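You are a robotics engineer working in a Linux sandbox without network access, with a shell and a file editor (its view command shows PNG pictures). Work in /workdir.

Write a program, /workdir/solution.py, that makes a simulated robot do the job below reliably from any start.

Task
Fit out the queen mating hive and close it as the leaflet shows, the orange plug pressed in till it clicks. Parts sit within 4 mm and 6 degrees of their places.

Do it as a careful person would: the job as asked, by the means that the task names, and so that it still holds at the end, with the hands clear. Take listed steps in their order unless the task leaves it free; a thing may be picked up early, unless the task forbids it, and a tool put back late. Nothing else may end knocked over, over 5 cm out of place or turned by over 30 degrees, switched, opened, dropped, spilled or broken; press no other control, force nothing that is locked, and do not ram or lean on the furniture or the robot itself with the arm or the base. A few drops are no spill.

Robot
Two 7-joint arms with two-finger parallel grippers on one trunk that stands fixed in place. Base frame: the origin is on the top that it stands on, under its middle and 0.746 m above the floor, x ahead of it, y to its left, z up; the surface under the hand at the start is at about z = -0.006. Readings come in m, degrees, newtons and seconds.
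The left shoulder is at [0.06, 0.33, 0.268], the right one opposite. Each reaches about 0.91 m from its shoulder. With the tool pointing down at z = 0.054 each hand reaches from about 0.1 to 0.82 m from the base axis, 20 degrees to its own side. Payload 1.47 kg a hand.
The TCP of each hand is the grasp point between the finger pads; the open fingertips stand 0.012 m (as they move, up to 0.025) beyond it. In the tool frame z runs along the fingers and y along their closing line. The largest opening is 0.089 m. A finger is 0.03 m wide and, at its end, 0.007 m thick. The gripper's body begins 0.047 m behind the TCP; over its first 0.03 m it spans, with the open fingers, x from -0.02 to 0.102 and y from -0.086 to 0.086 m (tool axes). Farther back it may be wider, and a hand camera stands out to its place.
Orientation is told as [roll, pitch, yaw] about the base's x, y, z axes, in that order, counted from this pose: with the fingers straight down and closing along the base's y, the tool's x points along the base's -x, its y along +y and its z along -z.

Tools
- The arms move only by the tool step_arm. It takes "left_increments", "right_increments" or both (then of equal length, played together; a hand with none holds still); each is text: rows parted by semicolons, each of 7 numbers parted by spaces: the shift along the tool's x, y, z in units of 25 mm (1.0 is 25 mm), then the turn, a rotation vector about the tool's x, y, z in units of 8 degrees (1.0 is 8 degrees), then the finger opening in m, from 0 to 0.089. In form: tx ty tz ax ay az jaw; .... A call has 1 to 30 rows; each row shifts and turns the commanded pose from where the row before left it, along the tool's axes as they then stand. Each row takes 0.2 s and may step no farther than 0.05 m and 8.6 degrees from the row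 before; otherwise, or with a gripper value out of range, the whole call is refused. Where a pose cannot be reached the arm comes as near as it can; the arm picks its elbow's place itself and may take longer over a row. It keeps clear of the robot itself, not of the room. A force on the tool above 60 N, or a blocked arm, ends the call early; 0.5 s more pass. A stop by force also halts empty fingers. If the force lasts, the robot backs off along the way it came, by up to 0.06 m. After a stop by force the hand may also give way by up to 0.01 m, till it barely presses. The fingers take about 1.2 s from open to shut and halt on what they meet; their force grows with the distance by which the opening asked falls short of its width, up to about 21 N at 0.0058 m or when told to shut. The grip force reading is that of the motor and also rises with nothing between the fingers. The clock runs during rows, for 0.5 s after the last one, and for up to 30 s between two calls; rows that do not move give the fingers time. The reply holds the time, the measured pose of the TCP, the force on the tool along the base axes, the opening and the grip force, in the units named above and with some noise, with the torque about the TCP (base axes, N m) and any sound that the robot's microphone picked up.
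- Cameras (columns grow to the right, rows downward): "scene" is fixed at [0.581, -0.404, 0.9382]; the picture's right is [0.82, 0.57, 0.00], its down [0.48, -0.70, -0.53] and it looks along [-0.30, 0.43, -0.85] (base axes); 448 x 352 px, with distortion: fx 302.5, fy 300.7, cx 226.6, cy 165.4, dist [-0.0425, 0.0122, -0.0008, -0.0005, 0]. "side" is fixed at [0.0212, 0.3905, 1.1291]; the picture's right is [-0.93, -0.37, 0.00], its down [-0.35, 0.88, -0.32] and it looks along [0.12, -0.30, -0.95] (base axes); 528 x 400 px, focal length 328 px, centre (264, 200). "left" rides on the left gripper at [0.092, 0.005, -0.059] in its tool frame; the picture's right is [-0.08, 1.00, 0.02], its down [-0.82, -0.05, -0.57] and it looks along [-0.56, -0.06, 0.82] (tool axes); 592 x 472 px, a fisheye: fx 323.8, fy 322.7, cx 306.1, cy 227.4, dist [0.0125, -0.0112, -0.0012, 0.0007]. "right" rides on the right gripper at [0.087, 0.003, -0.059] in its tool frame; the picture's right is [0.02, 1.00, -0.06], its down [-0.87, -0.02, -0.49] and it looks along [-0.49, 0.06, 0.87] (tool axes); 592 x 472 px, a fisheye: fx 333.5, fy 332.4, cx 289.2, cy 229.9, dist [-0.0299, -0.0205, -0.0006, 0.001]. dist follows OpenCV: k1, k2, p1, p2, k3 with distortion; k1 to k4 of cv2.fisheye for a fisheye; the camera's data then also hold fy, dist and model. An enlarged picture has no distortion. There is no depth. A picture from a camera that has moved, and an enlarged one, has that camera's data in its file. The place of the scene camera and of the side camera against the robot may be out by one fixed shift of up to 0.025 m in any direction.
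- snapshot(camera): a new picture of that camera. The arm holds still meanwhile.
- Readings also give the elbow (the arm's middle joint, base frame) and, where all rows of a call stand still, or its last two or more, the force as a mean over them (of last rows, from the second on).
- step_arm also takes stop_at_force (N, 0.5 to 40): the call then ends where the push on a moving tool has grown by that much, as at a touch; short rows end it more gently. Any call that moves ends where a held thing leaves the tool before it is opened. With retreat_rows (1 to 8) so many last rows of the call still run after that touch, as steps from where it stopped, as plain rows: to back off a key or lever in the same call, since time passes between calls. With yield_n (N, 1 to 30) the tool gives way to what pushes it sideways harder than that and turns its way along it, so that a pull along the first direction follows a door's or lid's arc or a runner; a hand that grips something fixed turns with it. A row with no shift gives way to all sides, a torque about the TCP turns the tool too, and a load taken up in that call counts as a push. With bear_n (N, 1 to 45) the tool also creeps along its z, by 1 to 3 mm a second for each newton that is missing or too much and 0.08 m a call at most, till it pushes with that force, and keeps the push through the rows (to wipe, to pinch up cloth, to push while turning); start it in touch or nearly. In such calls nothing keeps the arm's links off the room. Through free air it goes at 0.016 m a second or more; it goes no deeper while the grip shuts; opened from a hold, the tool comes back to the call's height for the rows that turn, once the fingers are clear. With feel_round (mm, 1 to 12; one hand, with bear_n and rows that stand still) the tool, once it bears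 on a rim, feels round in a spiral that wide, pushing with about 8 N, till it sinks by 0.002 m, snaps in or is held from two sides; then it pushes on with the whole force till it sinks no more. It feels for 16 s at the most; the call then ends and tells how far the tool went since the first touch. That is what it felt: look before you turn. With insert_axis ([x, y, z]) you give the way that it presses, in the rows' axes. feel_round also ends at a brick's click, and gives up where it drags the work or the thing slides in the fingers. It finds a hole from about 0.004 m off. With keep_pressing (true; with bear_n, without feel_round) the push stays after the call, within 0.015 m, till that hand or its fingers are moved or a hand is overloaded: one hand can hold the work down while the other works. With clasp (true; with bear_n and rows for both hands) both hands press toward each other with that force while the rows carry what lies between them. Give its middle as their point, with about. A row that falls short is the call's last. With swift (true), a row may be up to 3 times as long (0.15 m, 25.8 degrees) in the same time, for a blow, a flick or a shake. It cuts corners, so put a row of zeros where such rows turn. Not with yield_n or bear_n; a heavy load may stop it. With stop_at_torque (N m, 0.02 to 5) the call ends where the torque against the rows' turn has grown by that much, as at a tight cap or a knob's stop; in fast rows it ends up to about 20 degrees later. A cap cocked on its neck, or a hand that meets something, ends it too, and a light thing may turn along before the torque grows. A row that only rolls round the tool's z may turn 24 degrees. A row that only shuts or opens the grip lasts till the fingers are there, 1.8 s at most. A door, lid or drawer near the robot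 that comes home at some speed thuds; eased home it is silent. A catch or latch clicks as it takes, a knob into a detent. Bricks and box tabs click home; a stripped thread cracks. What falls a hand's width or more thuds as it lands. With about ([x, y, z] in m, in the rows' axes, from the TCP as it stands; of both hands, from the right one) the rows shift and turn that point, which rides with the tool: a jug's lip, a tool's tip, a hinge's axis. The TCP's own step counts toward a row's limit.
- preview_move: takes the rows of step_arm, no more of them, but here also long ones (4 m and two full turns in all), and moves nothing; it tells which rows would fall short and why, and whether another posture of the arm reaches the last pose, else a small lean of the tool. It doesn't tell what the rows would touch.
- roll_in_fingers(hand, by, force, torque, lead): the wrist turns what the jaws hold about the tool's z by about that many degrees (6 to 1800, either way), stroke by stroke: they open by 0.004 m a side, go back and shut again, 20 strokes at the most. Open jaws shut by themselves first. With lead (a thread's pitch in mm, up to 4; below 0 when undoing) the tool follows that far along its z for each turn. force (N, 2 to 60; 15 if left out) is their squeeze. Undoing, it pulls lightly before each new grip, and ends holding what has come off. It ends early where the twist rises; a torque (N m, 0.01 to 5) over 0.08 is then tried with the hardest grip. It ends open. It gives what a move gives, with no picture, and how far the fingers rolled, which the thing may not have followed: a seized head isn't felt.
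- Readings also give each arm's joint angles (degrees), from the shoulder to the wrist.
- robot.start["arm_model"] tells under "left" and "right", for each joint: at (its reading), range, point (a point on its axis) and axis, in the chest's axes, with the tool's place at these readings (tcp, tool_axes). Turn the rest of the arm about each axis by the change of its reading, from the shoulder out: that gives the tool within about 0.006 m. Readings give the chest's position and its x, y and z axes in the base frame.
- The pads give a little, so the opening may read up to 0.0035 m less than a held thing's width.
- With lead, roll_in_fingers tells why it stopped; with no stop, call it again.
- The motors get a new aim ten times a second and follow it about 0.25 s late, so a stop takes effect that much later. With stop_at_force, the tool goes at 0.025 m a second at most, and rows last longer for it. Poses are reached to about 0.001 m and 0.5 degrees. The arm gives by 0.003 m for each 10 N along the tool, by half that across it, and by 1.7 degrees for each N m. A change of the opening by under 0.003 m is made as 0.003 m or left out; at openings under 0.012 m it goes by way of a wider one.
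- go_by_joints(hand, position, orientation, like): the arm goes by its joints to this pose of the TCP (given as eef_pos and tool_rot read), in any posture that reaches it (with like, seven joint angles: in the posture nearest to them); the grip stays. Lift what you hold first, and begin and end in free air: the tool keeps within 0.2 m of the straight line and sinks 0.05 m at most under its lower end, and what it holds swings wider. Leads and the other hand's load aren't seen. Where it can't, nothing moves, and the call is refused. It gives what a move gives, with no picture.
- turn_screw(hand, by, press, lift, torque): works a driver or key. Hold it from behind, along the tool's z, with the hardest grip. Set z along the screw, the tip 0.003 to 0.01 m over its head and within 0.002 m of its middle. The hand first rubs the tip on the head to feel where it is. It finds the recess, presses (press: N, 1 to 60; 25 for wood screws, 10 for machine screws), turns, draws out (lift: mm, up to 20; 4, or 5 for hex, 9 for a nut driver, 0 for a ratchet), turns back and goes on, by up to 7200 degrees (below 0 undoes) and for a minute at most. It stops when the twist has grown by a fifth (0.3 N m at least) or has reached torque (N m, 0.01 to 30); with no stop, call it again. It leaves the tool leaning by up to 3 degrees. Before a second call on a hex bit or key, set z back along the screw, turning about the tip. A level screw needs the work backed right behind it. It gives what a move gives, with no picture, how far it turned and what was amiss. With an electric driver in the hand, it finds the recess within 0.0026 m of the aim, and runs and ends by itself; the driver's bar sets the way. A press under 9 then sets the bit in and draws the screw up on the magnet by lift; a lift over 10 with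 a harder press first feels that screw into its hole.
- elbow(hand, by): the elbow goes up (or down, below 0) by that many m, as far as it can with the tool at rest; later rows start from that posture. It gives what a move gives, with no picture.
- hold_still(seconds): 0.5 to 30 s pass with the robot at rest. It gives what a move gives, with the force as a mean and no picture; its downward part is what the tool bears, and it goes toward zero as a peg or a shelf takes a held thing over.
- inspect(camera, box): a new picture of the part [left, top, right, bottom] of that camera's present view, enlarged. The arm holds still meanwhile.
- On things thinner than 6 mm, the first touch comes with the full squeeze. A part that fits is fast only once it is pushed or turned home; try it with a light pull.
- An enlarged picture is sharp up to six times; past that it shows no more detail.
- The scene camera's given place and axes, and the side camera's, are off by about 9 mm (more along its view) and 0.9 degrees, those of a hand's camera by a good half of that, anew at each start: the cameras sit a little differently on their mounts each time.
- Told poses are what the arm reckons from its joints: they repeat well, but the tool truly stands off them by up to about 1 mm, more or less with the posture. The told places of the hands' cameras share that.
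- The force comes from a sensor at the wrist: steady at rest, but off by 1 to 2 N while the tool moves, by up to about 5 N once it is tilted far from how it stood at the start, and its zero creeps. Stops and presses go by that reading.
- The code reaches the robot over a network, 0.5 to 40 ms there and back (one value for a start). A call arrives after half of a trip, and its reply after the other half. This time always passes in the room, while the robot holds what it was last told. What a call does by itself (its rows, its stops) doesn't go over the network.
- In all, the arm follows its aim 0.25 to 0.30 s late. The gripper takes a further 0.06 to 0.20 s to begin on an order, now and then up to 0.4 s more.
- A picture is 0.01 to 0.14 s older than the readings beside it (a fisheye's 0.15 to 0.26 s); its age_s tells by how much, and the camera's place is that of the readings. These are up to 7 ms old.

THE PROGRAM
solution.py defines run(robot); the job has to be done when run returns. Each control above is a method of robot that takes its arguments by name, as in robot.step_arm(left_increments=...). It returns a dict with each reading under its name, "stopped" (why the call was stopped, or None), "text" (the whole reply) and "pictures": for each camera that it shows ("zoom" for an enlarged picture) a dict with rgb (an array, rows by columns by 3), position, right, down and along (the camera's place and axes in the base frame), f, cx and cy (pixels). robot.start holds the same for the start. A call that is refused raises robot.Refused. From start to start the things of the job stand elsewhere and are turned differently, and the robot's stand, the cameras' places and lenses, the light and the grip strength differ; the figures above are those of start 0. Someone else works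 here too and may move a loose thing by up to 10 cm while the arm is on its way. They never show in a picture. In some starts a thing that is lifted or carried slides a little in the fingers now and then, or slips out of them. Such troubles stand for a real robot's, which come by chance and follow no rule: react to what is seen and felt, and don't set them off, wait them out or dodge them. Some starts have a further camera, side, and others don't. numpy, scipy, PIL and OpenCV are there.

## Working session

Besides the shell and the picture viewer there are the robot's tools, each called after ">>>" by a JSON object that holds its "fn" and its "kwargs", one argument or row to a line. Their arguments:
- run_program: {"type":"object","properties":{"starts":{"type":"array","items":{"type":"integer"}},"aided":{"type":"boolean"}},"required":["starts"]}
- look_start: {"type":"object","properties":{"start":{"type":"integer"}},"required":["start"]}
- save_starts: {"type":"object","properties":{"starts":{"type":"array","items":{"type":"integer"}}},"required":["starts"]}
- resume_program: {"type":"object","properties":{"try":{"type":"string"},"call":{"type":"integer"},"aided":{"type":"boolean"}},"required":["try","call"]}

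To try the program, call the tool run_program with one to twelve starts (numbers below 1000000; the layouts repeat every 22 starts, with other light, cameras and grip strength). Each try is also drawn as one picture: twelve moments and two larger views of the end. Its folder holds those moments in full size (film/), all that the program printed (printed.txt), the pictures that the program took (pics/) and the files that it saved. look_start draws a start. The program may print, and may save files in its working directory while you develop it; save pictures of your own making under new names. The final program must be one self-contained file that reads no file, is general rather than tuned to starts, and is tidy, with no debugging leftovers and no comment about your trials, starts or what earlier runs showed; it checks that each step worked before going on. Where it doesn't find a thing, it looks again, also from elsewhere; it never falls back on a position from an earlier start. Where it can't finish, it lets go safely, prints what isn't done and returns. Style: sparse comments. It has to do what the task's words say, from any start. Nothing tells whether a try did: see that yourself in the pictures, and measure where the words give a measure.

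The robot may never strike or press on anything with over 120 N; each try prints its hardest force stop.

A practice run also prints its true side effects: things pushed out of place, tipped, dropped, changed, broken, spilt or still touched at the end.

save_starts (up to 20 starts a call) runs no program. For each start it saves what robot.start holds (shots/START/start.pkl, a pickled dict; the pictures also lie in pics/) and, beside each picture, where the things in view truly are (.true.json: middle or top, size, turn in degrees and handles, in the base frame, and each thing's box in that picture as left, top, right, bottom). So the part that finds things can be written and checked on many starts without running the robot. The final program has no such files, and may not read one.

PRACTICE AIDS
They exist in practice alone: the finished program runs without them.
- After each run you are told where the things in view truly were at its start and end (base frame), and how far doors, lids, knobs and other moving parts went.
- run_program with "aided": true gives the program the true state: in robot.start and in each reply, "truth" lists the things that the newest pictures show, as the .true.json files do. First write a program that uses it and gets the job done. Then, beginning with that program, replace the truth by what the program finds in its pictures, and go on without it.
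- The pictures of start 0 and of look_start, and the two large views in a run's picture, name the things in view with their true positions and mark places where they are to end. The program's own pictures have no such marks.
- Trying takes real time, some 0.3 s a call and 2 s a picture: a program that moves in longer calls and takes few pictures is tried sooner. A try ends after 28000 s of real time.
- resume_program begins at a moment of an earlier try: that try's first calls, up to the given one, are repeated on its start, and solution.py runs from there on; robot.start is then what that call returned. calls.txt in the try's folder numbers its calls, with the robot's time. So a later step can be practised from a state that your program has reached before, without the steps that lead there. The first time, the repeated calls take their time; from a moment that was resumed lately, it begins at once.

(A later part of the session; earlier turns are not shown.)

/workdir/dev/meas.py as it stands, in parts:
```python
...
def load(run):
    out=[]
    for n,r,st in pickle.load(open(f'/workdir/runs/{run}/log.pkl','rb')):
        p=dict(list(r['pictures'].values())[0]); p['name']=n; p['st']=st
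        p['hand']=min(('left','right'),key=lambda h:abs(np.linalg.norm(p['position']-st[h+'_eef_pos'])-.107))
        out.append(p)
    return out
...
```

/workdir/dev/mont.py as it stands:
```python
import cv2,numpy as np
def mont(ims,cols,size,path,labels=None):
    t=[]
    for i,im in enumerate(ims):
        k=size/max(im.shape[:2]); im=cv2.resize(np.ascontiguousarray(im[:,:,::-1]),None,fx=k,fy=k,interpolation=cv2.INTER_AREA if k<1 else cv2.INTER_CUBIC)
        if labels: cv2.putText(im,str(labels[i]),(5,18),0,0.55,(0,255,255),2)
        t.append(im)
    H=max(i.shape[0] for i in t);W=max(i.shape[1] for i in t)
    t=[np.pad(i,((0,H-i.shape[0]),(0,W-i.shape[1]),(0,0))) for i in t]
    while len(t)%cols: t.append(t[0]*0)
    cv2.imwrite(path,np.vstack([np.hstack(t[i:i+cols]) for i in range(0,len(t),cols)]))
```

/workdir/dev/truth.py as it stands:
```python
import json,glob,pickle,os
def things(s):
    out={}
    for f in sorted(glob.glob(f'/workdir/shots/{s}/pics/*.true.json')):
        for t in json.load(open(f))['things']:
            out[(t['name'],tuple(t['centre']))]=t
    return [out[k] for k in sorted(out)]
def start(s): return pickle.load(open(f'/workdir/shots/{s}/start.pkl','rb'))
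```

View /workdir/start0/pics/000_scene.png

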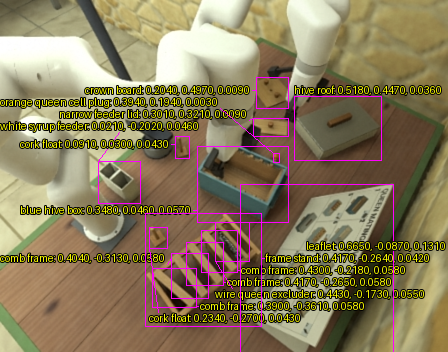

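```bash
cd /workdir && ls view runs/006_start0/pics runs/007_start0/pics && python3 -c "
import sys;sys.path.insert(0,'dev')
from truth import *
for t in things(0): print(t)
"
```

```text
runs/006_start0/pics:
000_left.json
000_left.png
000_right.json
000_right.png
000_scene.json
000_scene.png
000_side.json
000_side.png
003_right.json
003_right.png
004_zoom.json
004_zoom.png
007_zoom.json
007_zoom.png
009_right.json
009_right.png
010_zoom.json
010_zoom.png
012_zoom.json
012_zoom.png
015_zoom.json
015_zoom.png
017_right.json
017_right.png
018_zoom.json
018_zoom.png
020_zoom.json
020_zoom.png
023_zoom.json
023_zoom.png
025_right.json
025_right.png
026_zoom.json
026_zoom.png
028_zoom.json
028_zoom.png
030_zoom.json
030_zoom.png
033_zoom.json
033_zoom.png
035_zoom.json
035_zoom.png
038_zoom.json
038_zoom.png
040_zoom.json
040_zoom.png
043_zoom.json
043_zoom.png
046_zoom.json
046_zoom.png
048_zoom.json
048_zoom.png
050_zoom.json
050_zoom.png
053_zoom.json
053_zoom.png
055_zoom.json
055_zoom.png
057_zoom.json
057_zoom.png
061_zoom.json
061_zoom.png
063_zoom.json
063_zoom.png
065_zoom.json
065_zoom.png
067_zoom.json
067_zoom.png

runs/007_start0/pics:
000_left.json
000_left.png
000_right.json
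000_right.png
000_scene.json
000_scene.png
000_side.json
000_side.png
038_right.json
038_right.png
040_right.json
040_right.png
044_zoom.json
044_zoom.png
047_zoom.json
047_zoom.png
051_zoom.json
051_zoom.png
054_zoom.json
054_zoom.png
058_right.json
058_right.png
060_right.json
060_right.png
065_right.json
065_right.png
068_right.json
068_right.png
069_zoom.json
069_zoom.png
073_zoom.json
073_zoom.png
076_zoom.json
076_zoom.png
080_zoom.json
080_zoom.png
090_right.json
090_right.png
092_right.json
092_right.png
097_right.json
097_right.png
100_right.json
100_right.png
101_zoom.json
101_zoom.png
105_zoom.json
105_zoom.png
108_zoom.json
108_zoom.png
111_zoom.json
111_zoom.png

view:
a.jpg
a.png
b.jpg
b.png
c.jpg
lay0.png
lay1.png
{'name': 'blue hive box', 'centre': [0.348, 0.046, 0.057], 'size': [0.265, 0.18, 0.126], 'yaw': -175.0, 'tilt': 0, 'foot_top_z': [-0.006, 0.12], 'box': [171, 138, 257, 207]}
{'name': 'comb frame', 'centre': [0.39, -0.361, 0.058], 'size': [0.02, 0.133, 0.097], 'yaw': -93.0, 'tilt': 0, 'foot_top_z': [0.01, 0.106], 'box': [237, 70, 264, 97]}
{'name': 'comb frame', 'centre': [0.404, -0.313, 0.058], 'size': [0.02, 0.133, 0.097], 'yaw': 74.0, 'tilt': 0, 'foot_top_z': [0.01, 0.106], 'box': [223, 73, 255, 107]}
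{'name': 'comb frame', 'centre': [0.417, -0.265, 0.058], 'size': [0.02, 0.133, 0.097], 'yaw': 74.0, 'tilt': 0, 'foot_top_z': [0.01, 0.106], 'box': [215, 82, 246, 116]}
{'name': 'comb frame', 'centre': [0.43, -0.218, 0.058], 'size': [0.02, 0.133, 0.097], 'yaw': 74.0, 'tilt': 0, 'foot_top_z': [0.01, 0.106], 'box': [206, 91, 238, 125]}
{'name': 'cork float', 'centre': [0.091, 0.03, 0.043], 'size': [0.041, 0.041, 0.098], 'yaw': 145.0, 'tilt': 0, 'foot_top_z': [-0.006, 0.092], 'box': [277, 194, 292, 211]}
{'name': 'cork float', 'centre': [0.234, -0.27, 0.043], 'size': [0.041, 0.041, 0.098], 'yaw': 162.0, 'tilt': 0, 'foot_top_z': [-0.006, 0.092], 'box': [270, 108, 284, 129]}
{'name': 'crown board', 'centre': [0.204, 0.497, 0.009], 'size': [0.154, 0.133, 0.031], 'yaw': 151.0, 'tilt': 0, 'foot_top_z': [-0.006, 0.025], 'box': [170, 289, 221, 335]}
{'name': 'frame stand', 'centre': [0.417, -0.264, 0.042], 'size': [0.277, 0.153, 0.097], 'yaw': -106.0, 'tilt': 0, 'foot_top_z': [-0.006, 0.091], 'box': [190, 61, 269, 145]}
{'name': 'hive roof', 'centre': [0.518, 0.447, 0.036], 'size': [0.265, 0.174, 0.083], 'yaw': -120.0, 'tilt': 0, 'foot_top_z': [-0.006, 0.077], 'box': [66, 223, 169, 318]}
{'name': 'leaflet', 'centre': [0.665, -0.087, 0.131], 'size': [0.433, 0.199, 0.274], 'yaw': -91.0, 'tilt': 0, 'foot_top_z': [-0.006, 0.268], 'box': [75, 26, 204, 160]}
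{'name': 'narrow feeder lid', 'centre': [0.301, 0.321, 0.009], 'size': [0.069, 0.133, 0.031], 'yaw': 116.0, 'tilt': 0, 'foot_top_z': [-0.006, 0.025], 'box': [177, 247, 217, 271]}
{'name': 'orange queen cell plug', 'centre': [0.394, 0.194, 0.003], 'size': [0.022, 0.022, 0.046], 'yaw': -93.0, 'tilt': 75, 'foot_top_z': [-0.015, 0.021], 'box': [185, 210, 191, 222]}
{'name': 'plug block', 'centre': [0.285, 0.185, 0.012], 'size': [0.041, 0.041, 0.037], 'yaw': -98.0, 'tilt': 0, 'foot_top_z': [-0.006, 0.031], 'box': [208, 214, 225, 232]}
{'name': 'white syrup feeder', 'centre': [0.021, -0.202, 0.046], 'size': [0.052, 0.112, 0.105], 'yaw': 87.0, 'tilt': 0, 'foot_top_z': [-0.006, 0.099], 'box': [307, 131, 345, 167]}
{'name': 'wire queen excluder', 'centre': [0.443, -0.173, 0.055], 'size': [0.01, 0.133, 0.103], 'yaw': -106.0, 'tilt': 0, 'foot_top_z': [0.003, 0.106], 'box': [198, 101, 229, 134]}
```

```bash
cd /workdir/dev && python3 -c "
from meas import *
V=load('006_start0')
mont([V[i]['rgb'] for i in (1,4,18,19,20,21)],3,592,'../view/a.jpg',[1,4,18,19,20,21])
V=load('007_start0')
mont([V[i]['rgb'] for i in (0,2,3,4,5,15)],3,592,'../view/b.jpg',[0,2,3,4,5,15])
"
```

```text
(no output)
```

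View /workdir/view/a.jpg

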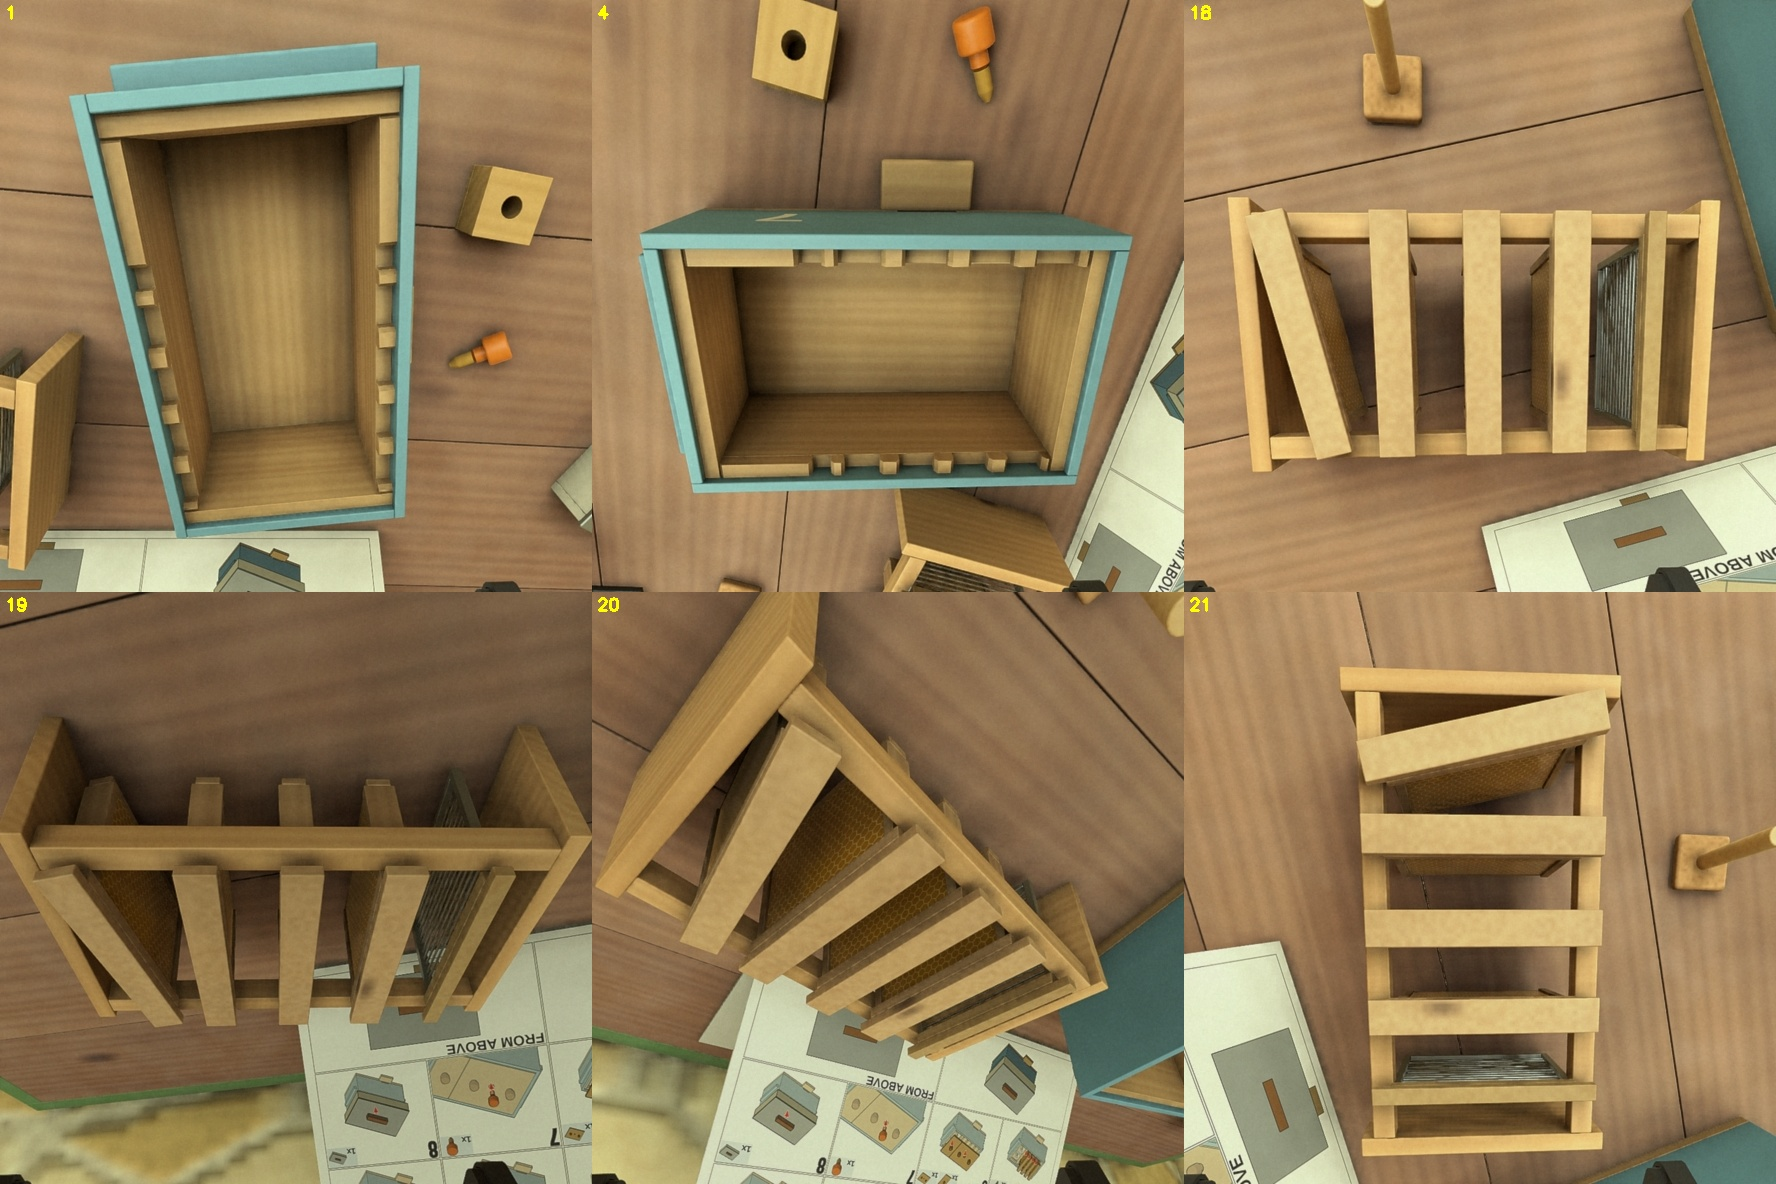

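View /workdir/view/b.jpg

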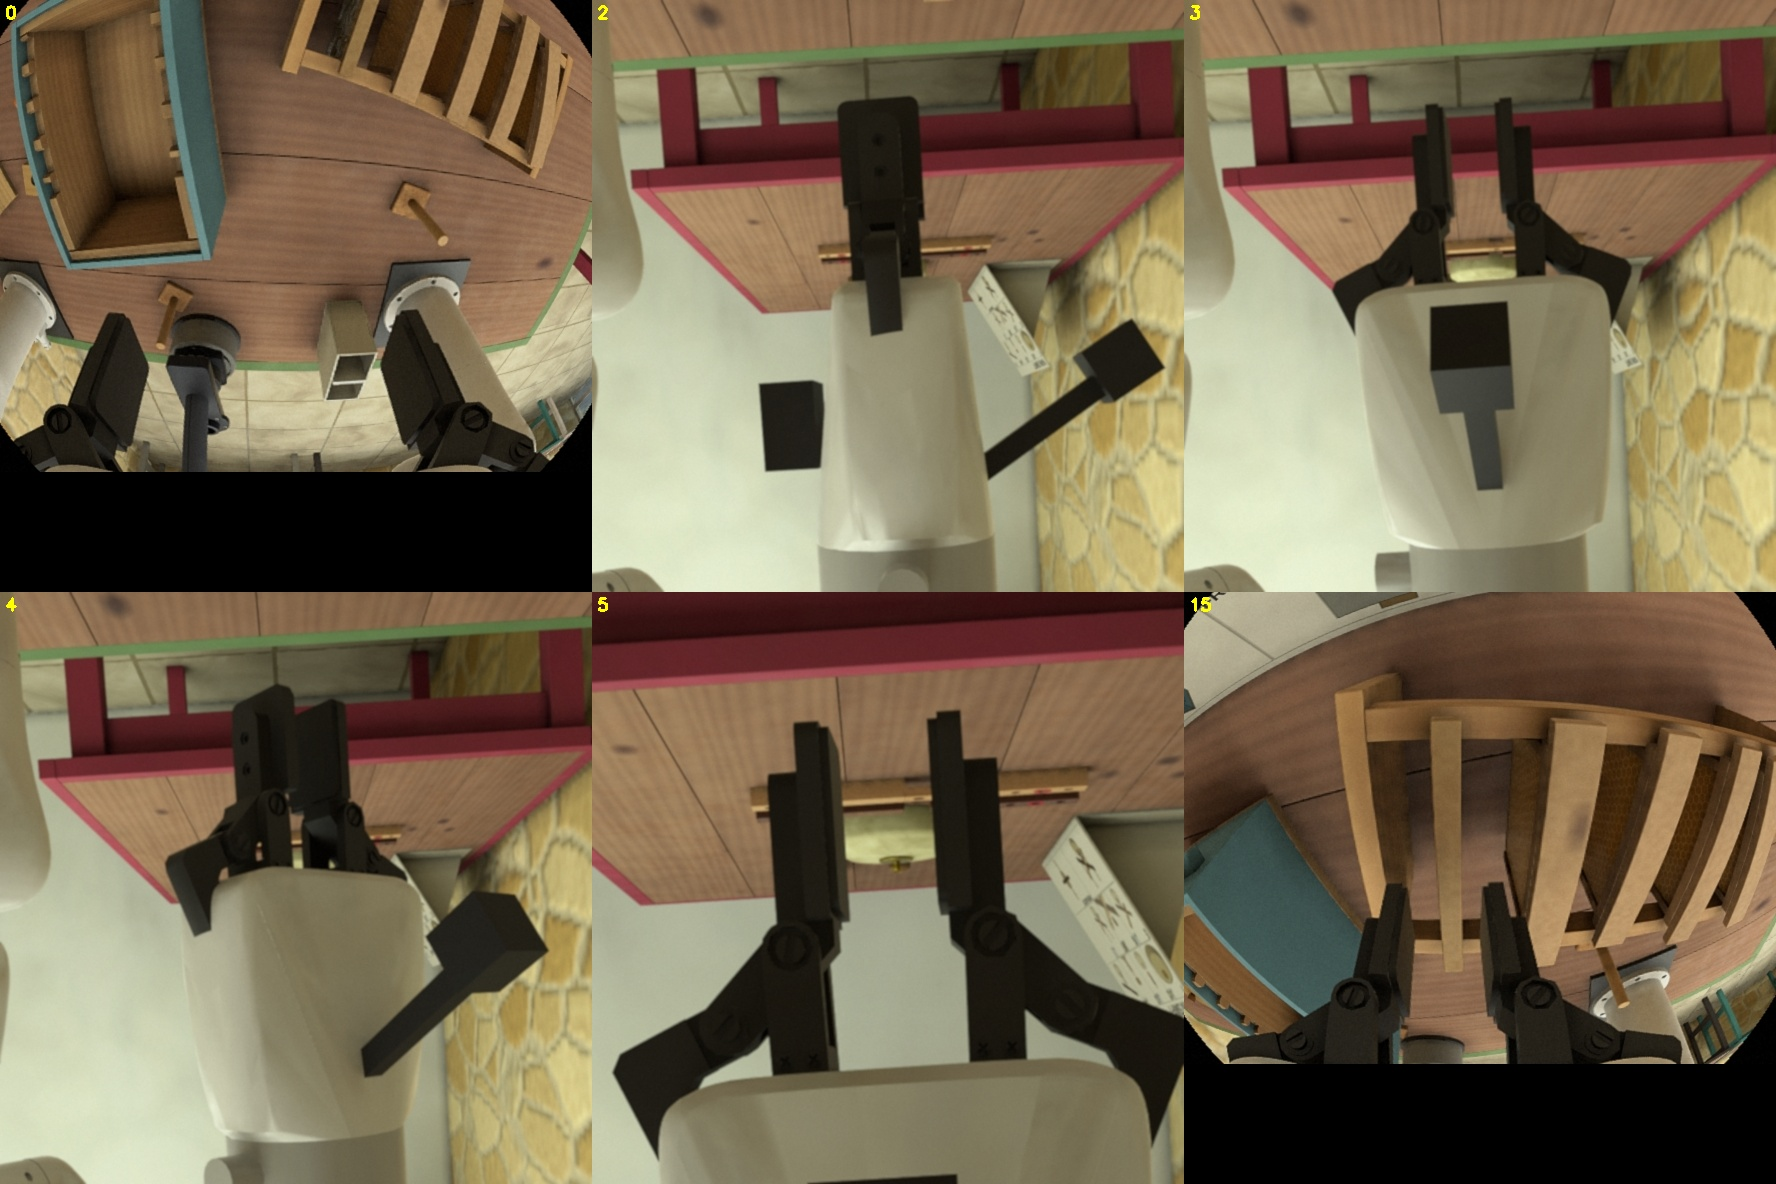

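```bash
cd /workdir/runs && for s in 0 5 19; do echo == 011 $s; cut -c1-220 011_start$s/printed.txt | grep -v '^  go' | head -24; done; for s in 0 1 14 17; do echo == 012 $s; cut -c1-200 012_start$s/out.txt; done
```

```text
== 011 0
0 0 0 0 0 0 0 [ 443.6 -173.1  109.3] [0.2, 0.3, 164.2] [0.8, 1.2, 0.2] [-0.02, -0.08, 0.13] 0.0099 21.0 11.6 None
0 0 0 0 0 0 0 [ 443.6 -173.1  109.3] [0.1, 0.3, 164.2] [0.9, 1.3, 0.2] [0.01, 0.0, 0.2] 0.0099 21.4 12.4 None
       [('wire ', [0.443, -0.173, 0.055], -106.0, 0), ('frame', [0.417, -0.265, 0.042], -106.0, 0)]
0 0 0 0 0 0.0312 0;0 0 [ 443.6 -173.1  109.3] [0.1, 0.3, 164.1] [0.2, 0.2, 0.1] [-0.12, -0.26, 0.13] 0.0099 21.1 16.4 None
0 0 0 0 0 0.0531 0;0 0 [ 443.8 -173.2  109.3] [0.1, 0.3, 163.6] [0.5, 0.1, 0.6] [-0.01, 0.12, 0.38] 0.0099 21.0 20.3 None
0 0 0 0 0 0.0000 0;0 0 [ 443.8 -173.1  109.3] [0.1, 0.3, 163.5] [0.7, 0.0, 0.1] [-0.11, -0.26, 0.17] 0.0099 21.2 24.3 None
0 0 0 0 0 0.0406 0;0 0 [ 443.7 -173.1  109.3] [0.1, 0.3, 163.5] [0.6, 0.1, 0.0] [-0.12, -0.27, 0.14] 0.0099 21.3 28.2 None
0 0 0 0 0 0.0500 0;0 0 [ 443.9 -173.2  109.2] [0.2, 0.3, 162.9] [0.5, 0.1, -0.1] [-0.11, -0.25, 0.21] 0.0099 20.7 32.2 None
0 0 0 0 0 0.0281 0;0 0 [ 443.9 -173.2  109.2] [0.2, 0.3, 162.9] [0.6, -0.1, 0.1] [-0.11, -0.27, 0.2] 0.0099 21.0 36.1 None
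0 0 0 0 0 0.0312 0;0 0 [ 444.  -173.2  109.2] [0.2, 0.3, 162.4] [0.9, -0.4, 0.2] [-0.11, -0.18, 0.19] 0.0099 20.6 40.1 None
0 0 0 0 0 0.0344 0;0 0 [ 444.  -173.2  109.2] [0.2, 0.4, 162.3] [0.7, -0.3, 0.7] [0.03, 0.21, 0.34] 0.0099 21.1 44.1 None
0 0 0 0 0 0.0000 0;0 0 [ 444.  -173.2  109.2] [0.2, 0.4, 162.3] [0.6, -0.1, 0.8] [0.02, 0.24, 0.31] 0.0099 21.4 48.0 None
0 0 0 0 0 0.0000 0;0 0 [ 444.  -173.2  109.2] [0.2, 0.4, 162.3] [0.2, 0.1, 0.7] [0.01, 0.14, 0.33] 0.0099 21.1 52.0 None
       [('wire ', [0.443, -0.173, 0.055], -108.0, 0), ('frame', [0.416, -0.265, 0.042], -107.0, 0)]
0 0 0 0 0 0.0531 0;0 0 [ 444.1 -173.3  109.2] [0.2, 0.4, 161.8] [0.9, -0.4, 0.3] [-0.09, -0.21, 0.2] 0.0099 20.7 56.0 None
0 0 0 0 0 0.0938 0;0 0 [ 444.2 -173.4  109.1] [0.2, 0.4, 161.3] [0.7, -0.2, 0.2] [-0.09, -0.23, 0.2] 0.0099 21.3 59.9 None
0 0 0 0 0 0.0938 0;0 0 [ 444.3 -173.3  109.1] [0.2, 0.4, 160.5] [0.8, 0.0, 0.8] [0.08, 0.26, 0.36] 0.0099 20.5 63.9 None
0 0 0 0 0 0.0438 0;0 0 [ 443.5 -173.5  109.2] [0.2, 0.4, 159.9] [0.3, -0.1, 0.2] [-0.11, -0.27, 0.17] 0.0099 21.3 67.8 None
0 0 0 0 0 0.1031 0;0 0 [ 443.6 -173.6  109.2] [0.2, 0.4, 159.4] [1.1, -0.7, 0.1] [-0.07, -0.2, 0.18] 0.0099 20.6 71.8 None
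0 0 0 0 0 0.1000 0;0 0 [ 443.9 -173.6  109.2] [-0.1, 0.2, 158.2] [0.8, 0.3, 0.7] [0.0, 0.03, 0.38] 0.0099 21.0 75.8 None
0 0 0 0 0 0.0375 0;0 0 [ 443.8 -173.6  109.2] [-0.1, 0.1, 158.2] [0.6, 0.1, 0.4] [-0.13, -0.32, 0.17] 0.0099 20.8 79.7 None
0 0 0 0 0 0.1031 0;0 0 [ 443.9 -173.7  109.2] [-0.1, 0.2, 157.1] [-0.1, 0.1, 0.6] [-0.03, 0.04, 0.31] 0.0099 21.1 83.7 None
0 0 0 0 0 0.0594 0;0 0 [ 443.6 -173.2  109.2] [-0.1, 0.2, 156.5] [-0.1, 0.0, 0.4] [-0.02, 0.04, 0.34] 0.0099 20.9 87.6 None
0 0 0 0 0 0.0500 0;0 0 [ 443.7 -173.3  109.2] [-0.1, 0.2, 156.5] [0.9, -0.3, -0.2] [-0.14, -0.2, 0.13] 0.0099 21.2 91.6 None
== 011 5
0 0 0 0 0 0 0 [ 356.6 -126.3  117.8] [-0.1, 0.0, -178.0] [0.6, -0.1, 0.7] [-0.01, -0.04, -0.04] 0.0105 20.4 11.5 None
0 0 0 0 0 0 0 [ 356.6 -126.3  117.8] [-0.1, 0.0, -178.0] [0.8, 0.1, 1.0] [-0.03, -0.02, -0.03] 0.0105 21.0 12.3 None
       [('wire ', [0.356, -0.126, 0.062], -88.0, 0), ('frame', [0.359, -0.223, 0.051], -88.0, 0)]
0 0 0 0 0 0.0844 0;0 0 [ 356.6 -126.3  117.8] [-0.1, 0.0, -178.3] [0.0, 0.3, 0.4] [-0.05, -0.01, 0.13] 0.0105 21.0 16.2 None
0 0 0 0 0 0.0531 0;0 0 [ 356.6 -126.2  117.8] [0.0, 0.0, -178.5] [0.2, -0.1, 0.4] [-0.02, 0.01, 0.25] 0.0105 20.7 20.1 None
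0 0 0 0 0 0.0156 0;0 0 [ 356.6 -126.2  117.8] [-0.1, 0.0, -178.6] [0.3, 0.0, 0.3] [-0.01, 0.01, 0.21] 0.0105 20.7 24.1 None
0 0 0 0 0 0.0281 0;0 0 [ 356.6 -126.2  117.8] [0.0, 0.0, -179.1] [-0.1, -0.3, 0.2] [0.03, -0.03, 0.24] 0.0105 21.2 28.0 None
0 0 0 0 0 0.0187 0;0 0 [ 356.7 -126.2  117.8] [-0.1, 0.0, -179.2] [0.1, -0.3, 0.2] [0.03, -0.04, 0.23] 0.0105 21.0 31.9 None
0 0 0 0 0 0.0219 0;0 0 [ 356.7 -126.2  117.7] [-0.1, 0.0, -179.2] [0.3, 0.0, 0.2] [0.0, -0.01, 0.23] 0.0105 21.1 35.9 None
0 0 0 0 0 0.0219 0;0 0 [ 356.7 -126.2  117.7] [-0.1, 0.0, -179.2] [0.4, -0.1, 0.1] [0.02, -0.02, 0.21] 0.0105 20.9 39.8 None
0 0 0 0 0 0.0281 0;0 0 [ 356.8 -126.2  117.7] [-0.1, 0.0, -179.8] [0.7, -0.3, 0.5] [0.04, -0.01, 0.24] 0.0105 21.3 43.7 None
0 0 0 0 0 0.0187 0;0 0 [ 356.8 -126.2  117.7] [-0.1, 0.0, -179.8] [0.7, -0.2, 0.1] [0.05, -0.04, 0.23] 0.0105 21.2 47.6 None
0 0 0 0 0 0.0219 0;0 0 [ 356.8 -126.2  117.7] [-0.1, 0.0, -179.8] [0.5, -0.1, 0.1] [0.02, -0.07, 0.23] 0.0105 20.8 51.6 None
       [('wire ', [0.356, -0.126, 0.062], -89.0, 0), ('frame', [0.357, -0.223, 0.051], -89.0, 0)]
0 0 0 0 0 0.0844 0;0 0 [ 356.8 -126.1  117.7] [-0.1, 0.3, 179.1] [0.8, 0.5, 0.1] [0.05, -0.31, 0.11] 0.0105 21.4 55.5 None
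0 0 0 0 0 0.1219 0;0 0 [ 356.9 -126.1  117.6] [-0.1, 0.5, 178.2] [-0.7, 0.1, 2.7] [0.02, 0.27, 0.17] 0.0105 21.2 59.5 None
0 0 0 0 0 0.1031 0;0 0 [ 357.1 -126.5  117.6] [0.1, 0.4, 177.4] [0.4, 1.5, 0.0] [0.02, -0.32, 0.2] 0.0105 20.7 63.4 None
0 0 0 0 0 0.0938 0;0 0 [ 356.6 -126.3  117.6] [0.0, 0.4, 176.7] [0.0, 0.4, 0.2] [-0.01, -0.23, 0.15] 0.0105 21.1 67.3 None
0 0 0 0 0 0.1094 0;0 0 [ 356.9 -126.2  117.6] [-0.1, 0.3, 176.0] [1.1, 0.2, 0.5] [0.02, -0.22, 0.17] 0.0105 20.7 71.2 None
0 0 0 0 0 0.1031 0;0 0 [ 356.8 -126.2  117.6] [-0.1, 0.4, 175.1] [-0.2, -0.3, 0.4] [0.0, -0.04, 0.25] 0.0105 20.7 75.2 None
0 0 0 0 0 0.0781 0;0 0 [ 356.9 -126.2  117.6] [-0.1, 0.4, 174.4] [0.8, -0.2, 0.2] [0.02, -0.06, 0.17] 0.0105 20.5 79.1 None
0 0 0 0 0 0.1031 0;0 0 [ 357.1 -126.2  117.6] [-0.1, 0.4, 173.5] [1.6, -0.2, 0.2] [-0.02, -0.12, 0.04] 0.0105 20.6 83.0 None
0 0 0 0 0 0.1438 0;0 0 [ 357.5 -126.3  117.3] [-0.2, 0.3, 172.3] [0.4, 0.4, 0.0] [-0.08, -0.2, 0.11] 0.0105 21.2 87.0 None
0 0 0 0 0 0.1219 0;0 0 [ 357.2 -126.2  117.2] [0.0, 0.4, 171.5] [0.1, -0.1, -0.1] [0.0, -0.02, 0.19] 0.0105 20.2 90.9 None
== 011 19
0 0 0 0 0 0 0 [441.2 -83.8 119.2] [0.0, 0.2, 174.2] [-0.3, 0.1, 0.0] [0.01, -0.02, 0.05] 0.0108 28.2 11.7 None
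0 0 0 0 0 0 0 [441.2 -83.8 119.2] [0.0, 0.2, 174.2] [-0.2, 0.2, 0.0] [0.01, 0.01, 0.05] 0.0108 27.7 12.5 None
       [('wire ', [0.441, -0.084, 0.063], -96.0, 0), ('frame', [0.432, -0.177, 0.048], -96.0, 0)]
0 0 0 0 0 0.0781 0;0 0 [441.2 -83.8 119.2] [0.0, 0.2, 173.7] [0.1, -0.4, 0.2] [0.01, 0.0, 0.3] 0.0108 27.9 16.5 None
0 0 0 0 0 0.0000 0;0 0 [441.3 -83.8 119.2] [0.0, 0.2, 173.6] [0.1, -0.2, 0.2] [-0.01, -0.02, 0.23] 0.0108 28.2 20.5 None
0 0 0 0 0 0.0219 0;0 0 [441.3 -83.8 119.2] [0.0, 0.2, 173.5] [0.2, -0.1, 0.0] [0.0, -0.13, 0.06] 0.0108 28.3 24.5 None
0 0 0 0 0 0.0750 0;0 0 [441.3 -83.7 119.2] [0.0, 0.2, 172.9] [0.2, 0.0, 0.0] [0.0, -0.05, 0.24] 0.0108 27.8 28.5 None
0 0 0 0 0 0.0187 0;0 0 [441.3 -83.7 119.1] [0.0, 0.2, 172.8] [0.1, 0.0, 0.1] [0.01, -0.04, 0.16] 0.0108 27.9 32.4 None
0 0 0 0 0 0.0437 0;0 0 [441.3 -83.7 119.1] [0.0, 0.2, 172.5] [-0.2, -0.4, 0.2] [0.01, 0.0, 0.27] 0.0108 27.7 36.4 None
0 0 0 0 0 0.0094 0;0 0 [441.3 -83.7 119.1] [0.0, 0.2, 172.3] [-0.2, -0.4, 0.5] [0.05, 0.13, 0.2] 0.0108 27.7 40.4 None
0 0 0 0 0 0.0312 0;0 0 [441.4 -83.7 119.1] [0.0, 0.2, 172.0] [-0.3, -0.1, -0.1] [0.0, -0.06, 0.09] 0.0108 27.8 44.4 None
0 0 0 0 0 0.0656 0;0 0 [441.4 -83.7 119.1] [0.0, 0.2, 171.6] [-0.2, -0.1, 0.2] [-0.01, -0.01, 0.13] 0.0108 28.3 48.3 None
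0 0 0 0 0 0.0531 0;0 0 [441.4 -83.7 119.1] [0.0, 0.2, 171.1] [-0.3, -0.1, 0.0] [0.0, -0.06, 0.09] 0.0108 27.8 52.3 None
       [('wire ', [0.441, -0.084, 0.062], -99.0, 0), ('frame', [0.431, -0.177, 0.048], -96.0, 0)]
0 0 0 0 0 0.1281 0;0 0 [441.5 -83.6 119.1] [0.0, 0.3, 169.8] [0.0, -0.1, 0.0] [0.01, -0.04, 0.04] 0.0108 28.1 56.3 None
0 0 0 0 0 0.1438 0;0 0 [441.  -83.9 119.1] [0.0, 0.3, 168.6] [-0.5, -0.2, 0.3] [0.04, 0.04, 0.01] 0.0108 28.0 60.3 None
0 0 0 0 0 0.1531 0;0 0 [441.1 -83.8 119.1] [0.0, 0.3, 167.4] [-0.2, -0.2, 0.0] [0.04, -0.02, 0.0] 0.0108 28.0 64.3 None
0 0 0 0 0 0.1562 0;0 0 [441.3 -83.5 119.4] [-0.2, 0.5, 166.4] [0.6, 1.4, 0.4] [0.16, -0.31, 0.14] 0.0108 28.0 68.2 None
0 0 0 0 0 0.1125 0;0 0 [441.6 -84.5 119.1] [0.2, 0.4, 165.4] [0.8, 0.2, -0.1] [-0.16, -0.05, 0.17] 0.0108 28.2 72.2 None
0 0 0 0 0 0.1031 0;0 0 [441.8 -84.8 119.2] [-0.1, 0.3, 164.8] [1.0, -0.8, 0.2] [-0.08, -0.04, 0.25] 0.0108 27.9 76.2 None
0 0 0 0 0 0.0781 0;0 0 [441.6 -84.  119.3] [0.0, 0.2, 164.1] [0.6, -1.2, 0.1] [-0.06, 0.02, 0.21] 0.0108 28.1 80.2 None
0 0 0 0 0 0.0906 0;0 0 [441.3 -83.9 119.2] [0.0, 0.1, 163.5] [0.2, 0.1, -0.1] [0.05, -0.06, 0.25] 0.0108 28.1 84.2 None
0 0 0 0 0 0.0781 0;0 0 [441.4 -84.1 119.2] [0.1, 0.1, 162.9] [0.4, -1.2, 0.1] [0.03, 0.02, 0.24] 0.0108 27.8 88.1 None
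0 0 0 0 0 0.0813 0;0 0 [440.9 -84.3 119.3] [0.1, 0.0, 162.2] [0.2, -0.4, -0.2] [0.03, -0.21, 0.16] 0.0108 27.9 92.1 None
== 012 0
       [0.417, -0.265, 0.042] -106.0 [('c', 0.0, 0), ('c', 0.0, 0), ('c', 0.0, 0), ('c', 13.0, 0), ('w', 0.0, 5)]
[49.1 47.6 46.  44.7 43.7 42.4 41.6 40.8 40.  39.3 38.7 38.  37.2] [0.2, 4.5, 2.9] 20.9
       [0.417, -0.269, 0.042] -105.0 [('c', 0.0, 0), ('c', 0.0, 0), ('c', 0.0, 0), ('c', 12.0, 0), ('w', -2.0, 26)]
       [0.417, -0.269, 0.042] -105.0 [('c', 0.0, 0), ('c', 0.0, 0), ('c', 0.0, 0), ('c', 12.0, 0), ('w', -2.0, 26)]
       [0.417, -0.269, 0.042] -105.0 [('c', 0.0, 0), ('c', 0.0, 0), ('c', 0.0, 0), ('c', 12.0, 0), ('w', -2.0, 26)]
       [0.417, -0.269, 0.042] -105.0 [('c', 0.0, 0), ('c', 0.0, 0), ('c', 0.0, 0), ('c', 12.0, 0), ('w', -2.0, 26)]
       [0.417, -0.269, 0.042] -105.0 [('c', 0.0, 0), ('c', 0.0, 0), ('c', 0.0, 0), ('c', 12.0, 0), ('w', -2.0, 26)]
== 012 1
       [0.386, -0.427, 0.045] -92.0 [('c', 0.0, 0), ('c', -13.0, 0), ('c', 0.0, 0), ('c', -9.0, 0), ('w', -1.0, 6)]
[48.3 45.5 43.7 41.6 40.  38.9 37.3 36.1 34.5 33.1 32.4 31.3 29.9] [-0.8, 2.7, 5.1] 28.0
       [0.388, -0.435, 0.045] -91.0 [('c', -1.0, 5), ('c', -13.0, 0), ('c', 0.0, 0), ('c', -9.0, 0), ('w', -4.0, 33)]
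       [0.388, -0.435, 0.045] -91.0 [('c', -1.0, 5), ('c', -13.0, 0), ('c', 0.0, 0), ('c', -9.0, 0), ('w', -4.0, 33)]
       [0.388, -0.435, 0.045] -91.0 [('c', -1.0, 5), ('c', -13.0, 0), ('c', 0.0, 0), ('c', -9.0, 0), ('w', -4.0, 33)]
       [0.388, -0.435, 0.045] -91.0 [('c', -1.0, 5), ('c', -13.0, 0), ('c', 0.0, 0), ('c', -9.0, 0), ('w', -4.0, 33)]
       [0.388, -0.435, 0.045] -91.0 [('c', -1.0, 5), ('c', -13.0, 0), ('c', 0.0, 0), ('c', -9.0, 0), ('w', -4.0, 33)]
== 012 14
       [0.539, 0.154, 0.051] 93.0 [('c', 0.0, 0), ('c', 0.0, 0), ('c', 0.0, 0), ('c', 0.0, 0), ('w', 0.0, 5)]
[49.1 47.2 44.8 43.2 41.2 39.6 38.  36.4 36.7 36.7 36.7 36.7 37.3] [-0.1, -0.5, 4.2] 27.5
       [0.541, 0.161, 0.051] 92.0 [('c', 0.0, 0), ('c', 0.0, 0), ('c', 0.0, 0), ('c', 0.0, 0), ('w', 5.0, 20)]
       [0.541, 0.161, 0.051] 92.0 [('c', 0.0, 0), ('c', 0.0, 0), ('c', 0.0, 0), ('c', 0.0, 0), ('w', 5.0, 20)]
       [0.541, 0.161, 0.051] 92.0 [('c', 0.0, 0), ('c', 0.0, 0), ('c', 0.0, 0), ('c', 0.0, 0), ('w', 5.0, 20)]
       [0.541, 0.161, 0.051] 92.0 [('c', 0.0, 0), ('c', 0.0, 0), ('c', 0.0, 0), ('c', 0.0, 0), ('w', 5.0, 20)]
       [0.541, 0.161, 0.051] 92.0 [('c', 0.0, 0), ('c', 0.0, 0), ('c', 0.0, 0), ('c', 0.0, 0), ('w', 5.0, 20)]
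== 012 17
       [0.45, -0.275, 0.047] -84.0 [('c', 0.0, 0), ('c', 0.0, 0), ('c', 0.0, 0), ('c', 0.0, 0), ('w', -1.0, 8)]
[45.6 42.3 39.5 37.2 34.7 33.3 16.8] [-0.8, 0.2, 6.1] 26.5
       [0.456, -0.287, 0.047] -82.0 [('c', 0.0, 1), ('c', 0.0, 0), ('c', 0.0, 0), ('c', 0.0, 0), ('w', -27.0, 7)]
       [0.456, -0.287, 0.047] -82.0 [('c', 0.0, 2), ('c', 0.0, 0), ('c', 0.0, 0), ('c', 0.0, 0), ('w', -28.0, 5)]
       [0.456, -0.287, 0.047] -82.0 [('c', 0.0, 2), ('c', 0.0, 0), ('c', 0.0, 0), ('c', 0.0, 0), ('w', -28.0, 5)]
       [0.456, -0.287, 0.047] -82.0 [('c', 0.0, 2), ('c', 0.0, 0), ('c', 0.0, 0), ('c', 0.0, 0), ('w', -28.0, 5)]
       [0.456, -0.287, 0.047] -82.0 [('c', 0.0, 2), ('c', 0.0, 0), ('c', 0.0, 0), ('c', 0.0, 0), ('w', -28.0, 5)]
```

```bash
cd /workdir && python3 -c "
import sys;sys.path.insert(0,'dev')
from truth import *
import numpy as np
S=np.array([1.0206,1.0551,0.9505,1.0853,0.9686,1.0369,1.0728,0.9429,1.0493,0.957,0.9522,1.0112,1.0135,1.0853,1.0499,0.9649,1.0653,1.0627,1.0389,1.0811,0.9895,1.0389])/1.0038
for k in range(22):
    T=things(k); st=[t for t in T if 'stand' in t['name']][0]; e=[t for t in T if 'excl' in t['name']]; F=[t for t in T if 'comb' in t['name']]
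    g=0.727*st['size'][1]*1000
    d=lambda t:round(float(np.hypot(t['centre'][0]-.06,t['centre'][1]-.33)),2)
    print(k,'s %.3f'%S[k],st['size'],'excl int %.1f frame int %.1f'%(112*S[k]-g,104*S[k]-g),'etop',[round(1000*(t['foot_top_z'][1]-st['foot_top_z'][1])) for t in e],'ftop',[round(1000*(t['foot_top_z'][1]-st['foot_top_z'][1])) for t in F],'dL',[d(t) for t in e],sorted(d(t) for t in F))
"
```

```text
0 s 1.017 [0.277, 0.153, 0.097] excl int 2.6 frame int -5.5 etop [15] ftop [15, 15, 15, 15] dL [0.63] [0.66, 0.69, 0.73, 0.77]
1 s 1.051 [0.278, 0.154, 0.103] excl int 5.8 frame int -2.6 etop [16] ftop [16, 16, 16, 16] dL [0.74] [0.78, 0.82, 0.87, 0.91]
2 s 0.947 [0.275, 0.156, 0.101] excl int -7.4 frame int -14.9 etop [7] ftop [7, 7, 7, 7] dL [0.42] [0.49, 0.53, 0.58, 0.63]
3 s 1.081 [0.277, 0.153, 0.096] excl int 9.9 frame int 1.2 etop [23] ftop [22, 22, 22, 22] dL [0.87] [0.92, 0.97, 1.02, 1.07]
4 s 0.965 [0.28, 0.153, 0.097] excl int -3.2 frame int -10.9 etop [7] ftop [7, 7, 7, 7] dL [0.59] [0.63, 0.67, 0.71, 0.76]
5 s 1.033 [0.281, 0.157, 0.104] excl int 1.6 frame int -6.7 etop [11] ftop [11, 11, 11, 11] dL [0.54] [0.58, 0.63, 0.68, 0.72]
6 s 1.069 [0.264, 0.157, 0.098] excl int 5.6 frame int -3.0 etop [19] ftop [16, 16, 16, 16] dL [0.75] [0.79, 0.83, 0.87, 0.92]
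7 s 0.939 [0.282, 0.152, 0.097] excl int -5.3 frame int -12.8 etop [7] ftop [7, 7, 7, 7] dL [0.7] [0.75, 0.81, 0.86, 0.91]
8 s 1.045 [0.268, 0.156, 0.099] excl int 3.7 frame int -4.7 etop [16] ftop [15, 15, 15, 15] dL [0.85] [0.89, 0.93, 0.98, 1.03]
9 s 0.953 [0.273, 0.156, 0.099] excl int -6.6 frame int -14.3 etop [6] ftop [6, 6, 6, 6] dL [0.44] [0.47, 0.51, 0.55, 0.59]
10 s 0.949 [0.275, 0.152, 0.097] excl int -4.3 frame int -11.9 etop [7] ftop [7, 7, 7, 7] dL [0.58] [0.61, 0.64, 0.67, 0.7]
11 s 1.007 [0.264, 0.152, 0.103] excl int 2.3 frame int -5.7 etop [9] ftop [9, 9, 9, 9] dL [0.57] [0.6, 0.63, 0.67, 0.71]
12 s 1.010 [0.278, 0.153, 0.101] excl int 1.9 frame int -6.2 etop [11] ftop [11, 11, 11, 11] dL [0.63] [0.67, 0.71, 0.75, 0.79]
13 s 1.081 [0.281, 0.157, 0.1] excl int 7.0 frame int -1.7 etop [19] ftop [16, 16, 16, 16] dL [0.54] [0.58, 0.62, 0.65, 0.69]
14 s 1.046 [0.282, 0.149, 0.103] excl int 8.8 frame int 0.5 etop [16] ftop [16, 16, 16, 16] dL [0.56] [0.48, 0.49, 0.52, 0.53]
15 s 0.961 [0.284, 0.149, 0.098] excl int -0.7 frame int -8.4 etop [7] ftop [7, 7, 7, 7] dL [0.75] [0.79, 0.83, 0.87, 0.92]
16 s 1.061 [0.272, 0.148, 0.103] excl int 11.3 frame int 2.8 etop [15] ftop [16, 16, 16, 16] dL [0.64] [0.68, 0.72, 0.76, 0.81]
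17 s 1.059 [0.272, 0.149, 0.102] excl int 10.2 frame int 1.8 etop [15] ftop [15, 15, 15, 15] dL [0.64] [0.68, 0.72, 0.76, 0.81]
18 s 1.035 [0.272, 0.159, 0.1] excl int 0.3 frame int -8.0 etop [15] ftop [8, 8, 8, 8] dL [0.78] [0.82, 0.87, 0.91, 0.96]
19 s 1.077 [0.272, 0.15, 0.1] excl int 11.6 frame int 3.0 etop [19] ftop [18, 18, 18, 18] dL [0.56] [0.59, 0.63, 0.67, 0.71]
20 s 0.986 [0.266, 0.155, 0.104] excl int -2.3 frame int -10.2 etop [7] ftop [7, 7, 7, 7] dL [0.48] [0.51, 0.55, 0.59, 0.63]
21 s 1.035 [0.265, 0.154, 0.102] excl int 4.0 frame int -4.3 etop [15] ftop [15, 15, 16, 16] dL [0.73] [0.76, 0.81, 0.85, 0.89]
```

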